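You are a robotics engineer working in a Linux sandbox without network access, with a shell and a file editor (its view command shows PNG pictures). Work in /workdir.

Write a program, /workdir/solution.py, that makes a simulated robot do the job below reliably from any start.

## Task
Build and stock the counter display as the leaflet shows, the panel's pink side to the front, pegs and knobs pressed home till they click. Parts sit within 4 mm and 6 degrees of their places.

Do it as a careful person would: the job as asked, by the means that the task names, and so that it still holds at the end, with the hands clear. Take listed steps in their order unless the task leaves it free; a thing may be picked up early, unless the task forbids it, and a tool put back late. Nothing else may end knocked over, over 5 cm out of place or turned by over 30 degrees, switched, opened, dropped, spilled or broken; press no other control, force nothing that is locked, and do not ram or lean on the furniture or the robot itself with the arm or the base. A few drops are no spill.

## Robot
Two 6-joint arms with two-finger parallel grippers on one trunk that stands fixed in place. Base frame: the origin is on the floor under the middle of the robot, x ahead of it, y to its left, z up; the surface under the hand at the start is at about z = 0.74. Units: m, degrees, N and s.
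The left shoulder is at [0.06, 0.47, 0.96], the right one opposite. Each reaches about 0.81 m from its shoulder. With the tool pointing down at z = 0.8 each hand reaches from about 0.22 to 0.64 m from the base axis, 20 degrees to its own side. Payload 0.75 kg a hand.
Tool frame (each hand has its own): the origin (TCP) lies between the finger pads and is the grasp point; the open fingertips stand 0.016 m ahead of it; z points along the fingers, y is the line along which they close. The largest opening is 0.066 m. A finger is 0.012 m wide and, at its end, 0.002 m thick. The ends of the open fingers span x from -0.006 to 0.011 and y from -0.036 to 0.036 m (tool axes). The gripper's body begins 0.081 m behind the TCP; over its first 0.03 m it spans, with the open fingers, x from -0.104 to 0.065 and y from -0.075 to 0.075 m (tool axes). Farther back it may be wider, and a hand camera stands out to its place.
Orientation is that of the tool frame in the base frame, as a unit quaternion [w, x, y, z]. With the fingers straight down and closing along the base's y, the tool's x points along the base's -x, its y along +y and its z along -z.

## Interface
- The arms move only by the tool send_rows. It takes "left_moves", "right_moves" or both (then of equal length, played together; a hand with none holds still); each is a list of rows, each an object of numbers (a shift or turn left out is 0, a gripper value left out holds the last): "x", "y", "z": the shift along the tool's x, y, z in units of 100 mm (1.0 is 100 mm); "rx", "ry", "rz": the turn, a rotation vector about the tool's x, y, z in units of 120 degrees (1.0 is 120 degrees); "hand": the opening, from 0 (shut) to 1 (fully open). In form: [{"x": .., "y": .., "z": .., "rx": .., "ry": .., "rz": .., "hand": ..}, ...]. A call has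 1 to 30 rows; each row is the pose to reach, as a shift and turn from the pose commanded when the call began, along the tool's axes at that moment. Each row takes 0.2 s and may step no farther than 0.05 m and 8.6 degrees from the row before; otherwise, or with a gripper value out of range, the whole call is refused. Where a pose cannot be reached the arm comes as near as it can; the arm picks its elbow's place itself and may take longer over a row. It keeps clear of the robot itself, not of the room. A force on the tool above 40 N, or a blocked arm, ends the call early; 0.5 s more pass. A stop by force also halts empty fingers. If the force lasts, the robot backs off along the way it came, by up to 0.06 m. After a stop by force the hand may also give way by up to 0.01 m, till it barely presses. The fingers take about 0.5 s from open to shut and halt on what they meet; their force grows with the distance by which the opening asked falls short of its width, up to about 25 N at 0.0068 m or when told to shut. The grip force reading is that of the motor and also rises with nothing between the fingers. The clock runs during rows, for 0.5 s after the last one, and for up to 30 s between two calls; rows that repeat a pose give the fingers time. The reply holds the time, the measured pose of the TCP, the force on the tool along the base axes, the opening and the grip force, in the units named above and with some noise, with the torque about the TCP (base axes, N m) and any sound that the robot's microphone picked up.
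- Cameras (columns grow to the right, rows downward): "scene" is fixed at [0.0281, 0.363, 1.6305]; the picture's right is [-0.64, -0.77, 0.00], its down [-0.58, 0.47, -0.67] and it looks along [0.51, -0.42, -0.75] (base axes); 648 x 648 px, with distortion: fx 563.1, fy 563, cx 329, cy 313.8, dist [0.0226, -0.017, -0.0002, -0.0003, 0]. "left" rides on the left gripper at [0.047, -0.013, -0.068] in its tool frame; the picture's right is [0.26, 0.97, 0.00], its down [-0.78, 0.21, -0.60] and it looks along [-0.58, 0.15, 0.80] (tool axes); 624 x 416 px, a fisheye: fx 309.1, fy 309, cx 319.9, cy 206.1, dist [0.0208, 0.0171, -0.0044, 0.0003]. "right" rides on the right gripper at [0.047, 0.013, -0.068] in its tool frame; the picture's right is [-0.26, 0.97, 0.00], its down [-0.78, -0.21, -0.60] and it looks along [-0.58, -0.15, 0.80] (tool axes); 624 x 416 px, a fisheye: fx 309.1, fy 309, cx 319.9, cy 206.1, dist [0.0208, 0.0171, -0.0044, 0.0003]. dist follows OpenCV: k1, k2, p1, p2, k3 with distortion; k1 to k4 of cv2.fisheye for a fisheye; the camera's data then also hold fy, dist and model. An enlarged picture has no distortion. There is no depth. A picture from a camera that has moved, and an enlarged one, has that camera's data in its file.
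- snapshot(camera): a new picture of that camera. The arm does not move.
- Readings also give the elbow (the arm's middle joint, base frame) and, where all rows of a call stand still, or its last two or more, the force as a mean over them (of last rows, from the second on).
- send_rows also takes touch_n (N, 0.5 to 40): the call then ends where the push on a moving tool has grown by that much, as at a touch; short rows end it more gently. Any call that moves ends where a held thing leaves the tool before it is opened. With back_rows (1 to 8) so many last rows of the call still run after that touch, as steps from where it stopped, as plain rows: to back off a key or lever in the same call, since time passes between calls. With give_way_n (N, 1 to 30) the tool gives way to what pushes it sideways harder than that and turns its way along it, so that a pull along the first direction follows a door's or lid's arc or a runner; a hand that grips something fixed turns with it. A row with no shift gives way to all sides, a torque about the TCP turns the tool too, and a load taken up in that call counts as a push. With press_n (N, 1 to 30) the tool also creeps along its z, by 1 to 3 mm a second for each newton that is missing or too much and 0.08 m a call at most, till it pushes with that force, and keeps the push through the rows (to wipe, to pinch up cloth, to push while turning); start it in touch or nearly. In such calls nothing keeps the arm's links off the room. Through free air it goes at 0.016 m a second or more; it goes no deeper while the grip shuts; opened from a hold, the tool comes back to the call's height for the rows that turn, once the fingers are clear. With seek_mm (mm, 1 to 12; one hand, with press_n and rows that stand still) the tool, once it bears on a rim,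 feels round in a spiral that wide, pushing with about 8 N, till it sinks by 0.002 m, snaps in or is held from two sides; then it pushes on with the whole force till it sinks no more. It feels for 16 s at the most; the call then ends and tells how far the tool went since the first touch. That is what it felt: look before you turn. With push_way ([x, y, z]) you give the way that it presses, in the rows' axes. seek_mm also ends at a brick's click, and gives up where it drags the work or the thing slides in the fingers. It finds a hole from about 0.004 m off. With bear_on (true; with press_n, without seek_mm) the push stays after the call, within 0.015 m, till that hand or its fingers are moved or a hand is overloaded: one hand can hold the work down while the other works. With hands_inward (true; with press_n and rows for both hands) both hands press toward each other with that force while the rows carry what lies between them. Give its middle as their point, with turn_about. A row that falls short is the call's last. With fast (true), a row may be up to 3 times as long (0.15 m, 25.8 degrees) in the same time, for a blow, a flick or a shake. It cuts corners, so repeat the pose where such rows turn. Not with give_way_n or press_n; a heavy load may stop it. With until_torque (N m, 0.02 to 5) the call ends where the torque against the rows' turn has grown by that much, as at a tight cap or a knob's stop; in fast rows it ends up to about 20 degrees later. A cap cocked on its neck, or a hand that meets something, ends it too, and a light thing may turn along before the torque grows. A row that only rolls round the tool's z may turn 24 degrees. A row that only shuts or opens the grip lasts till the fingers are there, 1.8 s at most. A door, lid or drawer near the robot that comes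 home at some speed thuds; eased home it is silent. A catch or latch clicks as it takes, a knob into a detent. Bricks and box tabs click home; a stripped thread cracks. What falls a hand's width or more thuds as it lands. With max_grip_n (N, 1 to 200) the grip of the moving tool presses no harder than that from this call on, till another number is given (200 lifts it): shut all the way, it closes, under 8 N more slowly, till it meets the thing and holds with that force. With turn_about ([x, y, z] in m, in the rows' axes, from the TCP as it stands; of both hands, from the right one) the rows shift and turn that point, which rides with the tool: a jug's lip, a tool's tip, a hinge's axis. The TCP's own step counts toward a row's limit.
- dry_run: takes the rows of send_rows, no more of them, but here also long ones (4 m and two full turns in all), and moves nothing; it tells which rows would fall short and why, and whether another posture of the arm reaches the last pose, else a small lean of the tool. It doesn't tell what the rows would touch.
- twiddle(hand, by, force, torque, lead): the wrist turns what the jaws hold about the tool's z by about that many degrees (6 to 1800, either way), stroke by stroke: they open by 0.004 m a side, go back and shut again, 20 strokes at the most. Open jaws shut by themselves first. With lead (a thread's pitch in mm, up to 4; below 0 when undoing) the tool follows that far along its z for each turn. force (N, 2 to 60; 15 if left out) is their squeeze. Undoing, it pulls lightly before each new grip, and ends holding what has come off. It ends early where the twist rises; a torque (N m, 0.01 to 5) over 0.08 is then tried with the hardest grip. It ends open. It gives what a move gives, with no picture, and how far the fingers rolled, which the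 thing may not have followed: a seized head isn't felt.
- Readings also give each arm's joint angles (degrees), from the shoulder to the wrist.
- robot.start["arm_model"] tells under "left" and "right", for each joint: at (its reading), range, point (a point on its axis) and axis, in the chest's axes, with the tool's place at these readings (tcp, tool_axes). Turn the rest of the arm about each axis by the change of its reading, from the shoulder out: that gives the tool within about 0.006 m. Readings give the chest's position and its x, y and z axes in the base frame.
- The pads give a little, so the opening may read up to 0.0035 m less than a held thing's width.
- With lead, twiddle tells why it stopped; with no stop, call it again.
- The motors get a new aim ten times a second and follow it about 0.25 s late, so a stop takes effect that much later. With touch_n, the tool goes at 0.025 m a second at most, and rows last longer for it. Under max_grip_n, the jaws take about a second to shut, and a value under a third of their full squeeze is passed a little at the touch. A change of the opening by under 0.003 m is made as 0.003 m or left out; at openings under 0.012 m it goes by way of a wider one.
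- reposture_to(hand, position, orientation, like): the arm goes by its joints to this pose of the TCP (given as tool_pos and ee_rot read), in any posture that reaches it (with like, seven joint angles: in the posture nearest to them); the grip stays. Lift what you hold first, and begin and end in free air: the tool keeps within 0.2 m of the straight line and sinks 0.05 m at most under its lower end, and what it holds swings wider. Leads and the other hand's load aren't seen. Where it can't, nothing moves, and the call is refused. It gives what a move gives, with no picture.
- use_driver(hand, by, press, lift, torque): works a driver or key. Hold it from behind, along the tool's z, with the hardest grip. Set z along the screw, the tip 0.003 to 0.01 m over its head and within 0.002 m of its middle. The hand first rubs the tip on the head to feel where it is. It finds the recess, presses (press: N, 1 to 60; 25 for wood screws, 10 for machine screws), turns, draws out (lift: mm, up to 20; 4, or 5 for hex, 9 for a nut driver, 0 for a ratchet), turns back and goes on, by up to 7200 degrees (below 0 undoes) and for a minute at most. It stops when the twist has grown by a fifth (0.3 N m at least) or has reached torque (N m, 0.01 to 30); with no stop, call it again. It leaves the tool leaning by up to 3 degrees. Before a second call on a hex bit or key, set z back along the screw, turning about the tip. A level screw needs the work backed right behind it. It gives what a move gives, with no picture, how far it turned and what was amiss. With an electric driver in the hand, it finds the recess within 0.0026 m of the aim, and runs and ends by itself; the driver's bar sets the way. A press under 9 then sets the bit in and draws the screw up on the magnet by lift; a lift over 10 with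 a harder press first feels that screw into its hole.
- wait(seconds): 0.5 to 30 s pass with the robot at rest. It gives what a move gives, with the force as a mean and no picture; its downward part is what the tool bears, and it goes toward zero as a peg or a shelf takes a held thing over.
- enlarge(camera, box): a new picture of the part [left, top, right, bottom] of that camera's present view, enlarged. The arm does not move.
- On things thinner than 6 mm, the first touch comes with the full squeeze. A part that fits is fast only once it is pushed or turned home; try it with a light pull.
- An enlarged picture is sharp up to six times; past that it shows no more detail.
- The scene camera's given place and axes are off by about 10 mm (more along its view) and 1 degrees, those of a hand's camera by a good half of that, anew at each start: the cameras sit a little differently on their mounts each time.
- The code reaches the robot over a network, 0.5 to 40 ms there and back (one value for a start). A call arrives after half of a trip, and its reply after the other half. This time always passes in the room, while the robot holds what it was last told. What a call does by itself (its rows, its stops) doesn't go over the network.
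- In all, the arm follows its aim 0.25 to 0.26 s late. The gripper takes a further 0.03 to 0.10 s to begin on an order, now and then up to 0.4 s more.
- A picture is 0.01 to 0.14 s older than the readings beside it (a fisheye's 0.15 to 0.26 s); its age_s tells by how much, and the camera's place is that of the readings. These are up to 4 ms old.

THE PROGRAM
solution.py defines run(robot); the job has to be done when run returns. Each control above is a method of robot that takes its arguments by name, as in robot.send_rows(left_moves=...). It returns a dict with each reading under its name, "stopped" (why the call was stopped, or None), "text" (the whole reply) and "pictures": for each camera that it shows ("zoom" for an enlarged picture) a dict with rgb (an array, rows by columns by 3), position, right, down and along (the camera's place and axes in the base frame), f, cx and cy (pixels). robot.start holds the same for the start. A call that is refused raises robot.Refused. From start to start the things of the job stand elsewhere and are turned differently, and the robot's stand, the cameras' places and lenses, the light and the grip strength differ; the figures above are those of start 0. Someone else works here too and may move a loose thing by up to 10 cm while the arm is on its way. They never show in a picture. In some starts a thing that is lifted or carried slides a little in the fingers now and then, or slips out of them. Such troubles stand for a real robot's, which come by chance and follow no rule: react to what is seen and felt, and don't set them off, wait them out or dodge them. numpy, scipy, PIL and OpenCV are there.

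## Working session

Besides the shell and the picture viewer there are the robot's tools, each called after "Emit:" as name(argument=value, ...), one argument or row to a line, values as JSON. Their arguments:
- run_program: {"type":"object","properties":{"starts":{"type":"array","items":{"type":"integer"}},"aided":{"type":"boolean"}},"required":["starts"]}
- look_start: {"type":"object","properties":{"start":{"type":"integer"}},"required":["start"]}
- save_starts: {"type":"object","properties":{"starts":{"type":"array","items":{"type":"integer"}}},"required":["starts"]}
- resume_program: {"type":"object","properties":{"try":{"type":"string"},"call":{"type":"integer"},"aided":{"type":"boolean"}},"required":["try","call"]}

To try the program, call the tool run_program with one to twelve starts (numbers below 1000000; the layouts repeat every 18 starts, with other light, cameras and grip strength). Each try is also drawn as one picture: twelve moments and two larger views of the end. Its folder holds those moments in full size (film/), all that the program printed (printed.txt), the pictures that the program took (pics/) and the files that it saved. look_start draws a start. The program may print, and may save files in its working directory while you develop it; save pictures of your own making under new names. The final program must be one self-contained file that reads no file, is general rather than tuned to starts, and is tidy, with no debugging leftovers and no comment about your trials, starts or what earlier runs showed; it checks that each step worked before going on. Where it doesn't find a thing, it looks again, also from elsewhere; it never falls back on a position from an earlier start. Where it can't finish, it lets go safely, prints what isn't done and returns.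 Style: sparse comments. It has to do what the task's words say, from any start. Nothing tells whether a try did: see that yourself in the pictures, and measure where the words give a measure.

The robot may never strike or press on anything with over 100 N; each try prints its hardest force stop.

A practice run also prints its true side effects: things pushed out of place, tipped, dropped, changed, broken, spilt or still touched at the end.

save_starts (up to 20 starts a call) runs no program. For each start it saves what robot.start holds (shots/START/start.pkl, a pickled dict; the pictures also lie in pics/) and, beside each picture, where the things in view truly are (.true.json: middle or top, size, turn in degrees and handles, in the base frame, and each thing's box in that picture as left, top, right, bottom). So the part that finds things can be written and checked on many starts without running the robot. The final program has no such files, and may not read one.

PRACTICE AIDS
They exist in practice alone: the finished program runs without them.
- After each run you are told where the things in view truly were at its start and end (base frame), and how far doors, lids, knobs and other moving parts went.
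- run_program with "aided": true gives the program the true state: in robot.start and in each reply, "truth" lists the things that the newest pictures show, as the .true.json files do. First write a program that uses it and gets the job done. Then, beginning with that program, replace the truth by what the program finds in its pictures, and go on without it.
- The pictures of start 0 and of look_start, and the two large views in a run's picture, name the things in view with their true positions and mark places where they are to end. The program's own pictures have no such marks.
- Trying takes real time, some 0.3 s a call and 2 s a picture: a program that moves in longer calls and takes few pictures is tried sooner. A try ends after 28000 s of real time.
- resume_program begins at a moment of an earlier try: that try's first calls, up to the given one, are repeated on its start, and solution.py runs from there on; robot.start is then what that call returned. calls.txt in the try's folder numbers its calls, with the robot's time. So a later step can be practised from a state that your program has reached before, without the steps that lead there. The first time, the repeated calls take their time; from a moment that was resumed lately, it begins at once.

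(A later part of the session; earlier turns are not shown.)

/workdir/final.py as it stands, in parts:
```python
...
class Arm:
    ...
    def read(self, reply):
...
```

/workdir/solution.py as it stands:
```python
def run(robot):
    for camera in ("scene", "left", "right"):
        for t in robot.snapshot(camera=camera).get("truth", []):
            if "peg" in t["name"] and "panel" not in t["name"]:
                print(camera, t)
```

View /workdir/pics/ends096.png

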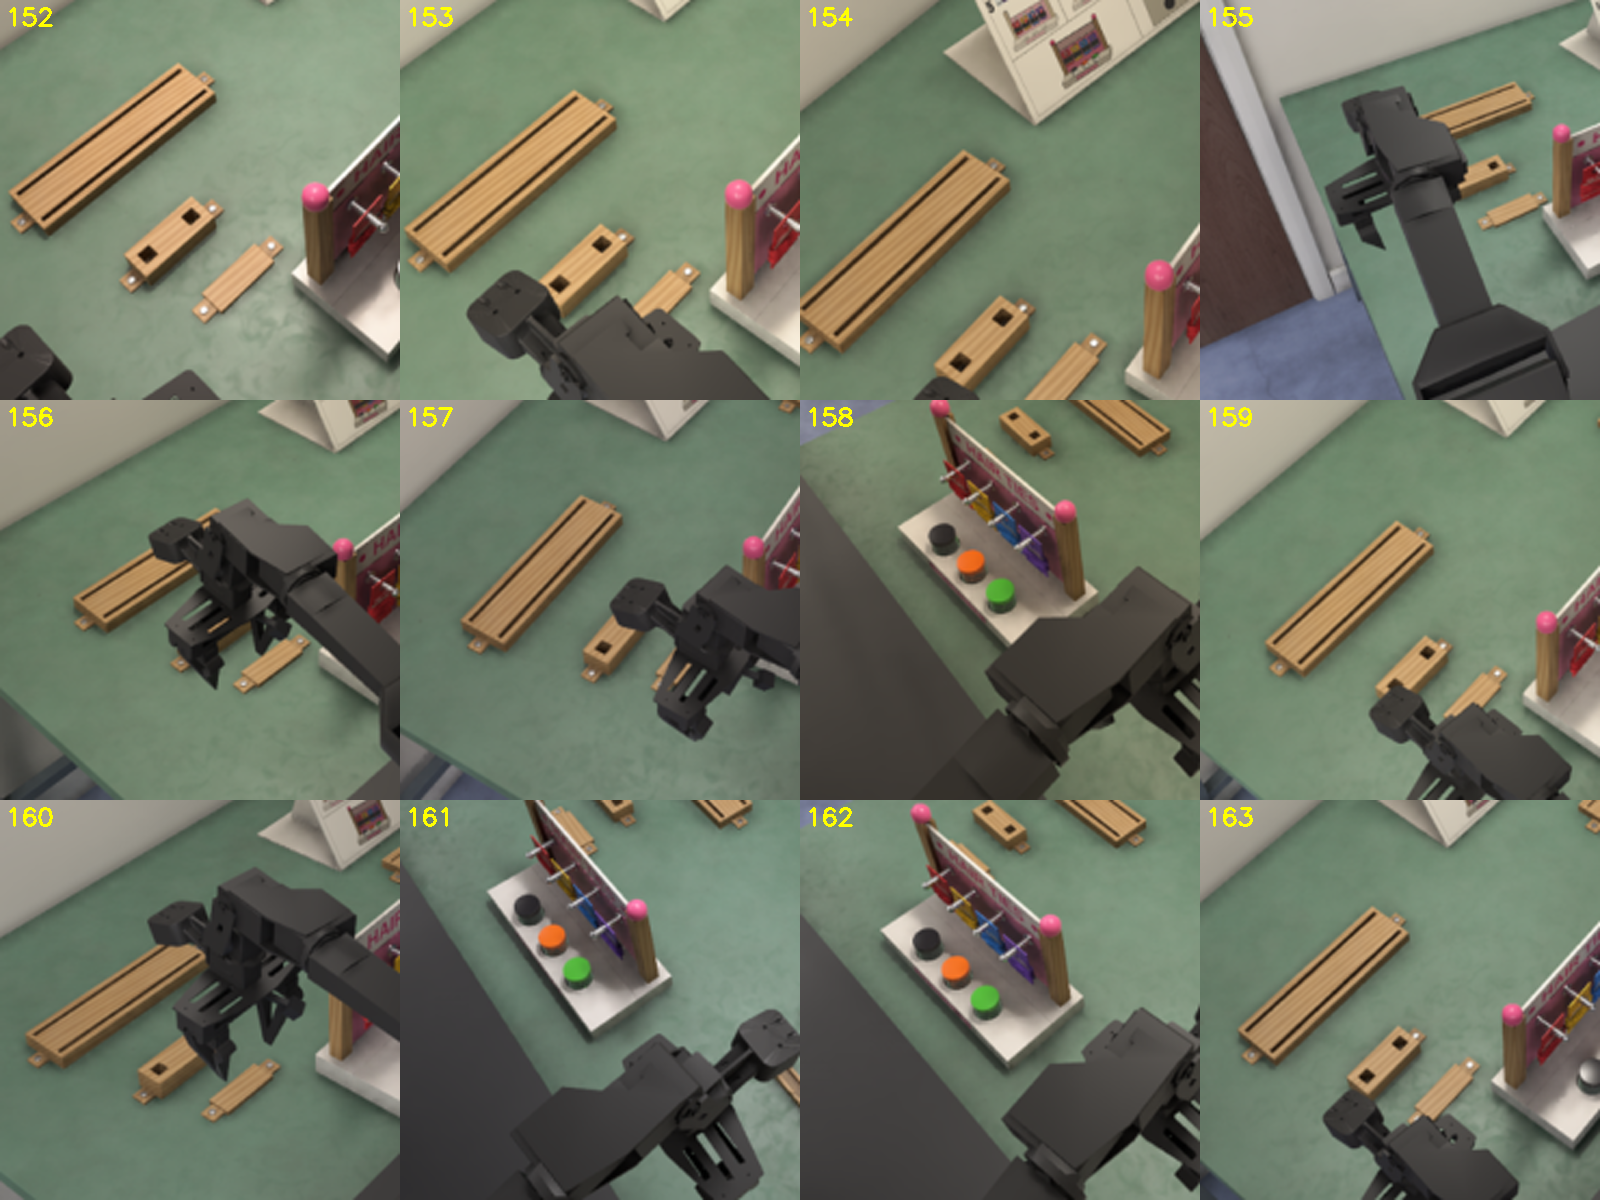

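Emit:
resume_program(
  try="096_start153",
  call=1152,
  aided=true,
)

```text
start 153: the program ran to its end; ended at 2332 s after 3 calls; force stops 5, the hardest at 40 N; side effects: none; picture: runs/097_start153/film.png
truly, at the start (base frame, m): display base middle [0.64, -0.129, 0.757], turned 98.0 degrees; grooved post middle [0.555, 0.28, 0.854], turned -180.0 degrees; grooved post middle [0.555, 0.21, 0.854], turned -180.0 degrees; pink peg panel middle [0.746, 0.2, 0.81], turned -90.0 degrees; header sign middle [0.695, 0.2, 0.769], turned -90.0 degrees; red hair tie card middle [0.625, -0.442, 0.784], turned -90.0 degrees; yellow hair tie card middle [0.565, -0.358, 0.784], turned -90.0 degrees; blue hair tie card middle [0.625, -0.358, 0.784], turned -90.0 degrees; purple hair tie card middle [0.565, -0.442, 0.784], turned -90.0 degrees; black elastics tub middle [0.516, 0.097, 0.761], turned -58.0 degrees; orange elastics tub middle [0.503, -0.26, 0.761], turned -177.0 degrees; green elastics tub middle [0.375, -0.324, 0.761], turned 89.0 degrees; pink post knob middle [0.402, 0.293, 0.752], turned 83.0 degrees; pink post knob middle [0.458, 0.104, 0.752], turned -138.0 degrees; display peg middle [0.466, -0.331, 0.761], turned -90.0 degrees; display peg middle [0.466, -0.377, 0.761], turned -90.0 degrees
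truly, at the end (base frame, m): display base middle [0.343, 0.009, 0.757], turned -88.0 degrees; grooved post middle [0.387, 0.153, 0.859], turned -88.0 degrees; grooved post middle [0.395, -0.131, 0.858], turned 91.0 degrees; pink peg panel middle [0.391, 0.012, 0.84], turned -88.0 degrees; header sign middle [0.39, 0.011, 0.931], turned -88.0 degrees; red hair tie card middle [0.361, 0.104, 0.857], turned -87.0 degrees; yellow hair tie card middle [0.363, 0.043, 0.858], turned -88.0 degrees; blue hair tie card middle [0.365, -0.018, 0.857], turned -88.0 degrees; purple hair tie card middle [0.365, -0.081, 0.858], turned -89.0 degrees; black elastics tub middle [0.301, 0.083, 0.783], turned 73.0 degrees; orange elastics tub middle [0.304, 0.008, 0.783], turned -25.0 degrees; green elastics tub middle [0.306, -0.067, 0.783], turned -23.0 degrees; pink post knob middle [0.387, 0.156, 0.973], turned 57.0 degrees; pink post knob middle [0.395, -0.134, 0.973], turned 118.0 degrees; display peg middle [0.363, 0.105, 0.887], turned -86.0 degrees; display peg middle [0.365, 0.043, 0.888], turned -73.0 degrees
scene {'name': 'display peg', 'centre': [0.363, 0.105, 0.887], 'size': [0.019, 0.019, 0.06], 'yaw': -86.0, 'tilt': 92, 'foot_top_z': [0.873, 0.902]}
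scene {'name': 'display peg', 'centre': [0.365, 0.043, 0.888], 'size': [0.019, 0.019, 0.06], 'yaw': -73.0, 'tilt': 91, 'foot_top_z': [0.877, 0.898]}
left {'name': 'display peg', 'centre': [0.363, 0.105, 0.887], 'size': [0.019, 0.019, 0.06], 'yaw': -86.0, 'tilt': 92, 'foot_top_z': [0.873, 0.902]}
left {'name': 'display peg', 'centre': [0.365, 0.043, 0.888], 'size': [0.019, 0.019, 0.06], 'yaw': -73.0, 'tilt': 91, 'foot_top_z': [0.877, 0.898]}
right {'name': 'display peg', 'centre': [0.363, 0.105, 0.887], 'size': [0.019, 0.019, 0.06], 'yaw': -86.0, 'tilt': 92, 'foot_top_z': [0.873, 0.902]}
right {'name': 'display peg', 'centre': [0.365, 0.043, 0.888], 'size': [0.019, 0.019, 0.06], 'yaw': -73.0, 'tilt': 91, 'foot_top_z': [0.877, 0.898]}
```

```bash
cd /workdir && cp final.py solution.py && md5sum solution.py runs/096_start163/solution.py && python3 -c "import ast;ast.parse(open('solution.py').read())" && for k in 152 153 154 158 159; do echo $k $(ls runs/096_start$k/pics | grep "scene.png" | sort -n | tr '\n' ' '); done; grep -n "not where it was" -B4 -A3 solution.py | head -30; grep -n "raise Lost" -B3 solution.py | head -70; grep -n "was stopped on its way" -B8 solution.py | head -24
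```

```text
c33ee5cdb989e4f03935f70b903191c0  solution.py
c33ee5cdb989e4f03935f70b903191c0  runs/096_start163/solution.py
152 000_scene.png
153 000_scene.png
154 000_scene.png
158 000_scene.png
159 000_scene.png
32-        self.body = body
33-
34-
35-class Lost(Trouble):
36:    """A part is not where it was thought to be."""
37-
38-    def __init__(self, body):
39:        super().__init__(f"the {body.name} is not where it was")
40-        body.lost = True
41-
42-
1165-        if arm.load and (arm.width < arm.held_width - 0.0035 or arm.width < 0.0003):
1166-            part, arm.load = arm.load, None
1167-            part.attach(None)
1168:            raise Lost(part)
--
1689-                if self.identify([knob], guesses, variances(1.5, (9, 9, 0)), shots):
1690-                    return
1691-                knob.shape = BALL
1692:        raise Lost(knob)
--
1802-            found = self.spot(shot, body, [least, doubt + variances(4, 0), doubt + variances(8, 0)], None, 0.42, 0.68)
1803-            shares.append(found[0] if found else 0.0)
1804-            if shares[-1] < 0.15 or len(shares) > 1 and max(shares) < 0.48:
1805:                raise Lost(body)
--
2129-        self.release(arm)
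2130-        self.base.loosen(level(2, 2))
2131-        if self.sight(arm.camera, self.base) < 0.5:
2132:            raise Lost(self.base)
--
2323-        shot.vague = 0.01 * (fit.mouths().mean(0) - shot.camera.position)
2324-        share, count = self.spot(shot, self.base, (level(3, 1), level(20, 6), level(10, 3))) or (1, 0)
2325-        if share < 0.55 and count >= 100 * share:
2326:            raise Lost(self.base)
--
2488-        if fit.clicked:
2489-            return fit.note(fit.home)
2490-        part.put(released, variances(1, 1))
2491:        raise Lost(part)
--
2691-        self.release(arm)
2692-        sheet.put(goal, variances((2, 1, 1), (3, 0.2, 0.5)), about=foot)
2693-        if self.sight(arm.camera, sheet) < 0.5:
2694:            raise Lost(sheet)
1108-                path += list(path[-1] + eased(length)[:, None] * (corner - path[-1]))
1109-            if self.follow(arm, path[1:], hand=hand if width < arm.width else None, rest=True):
1110-                if hand > width + 0.003:
1111-                    self.grip(arm, hand)
1112-                return
1113-            self.check_hold(arm)
1114-            if arm.joints[2] > STRETCHED + 5 * DEG:
1115-                break
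1116:        raise Trouble(f"the {arm.side} arm was stopped on its way")
```

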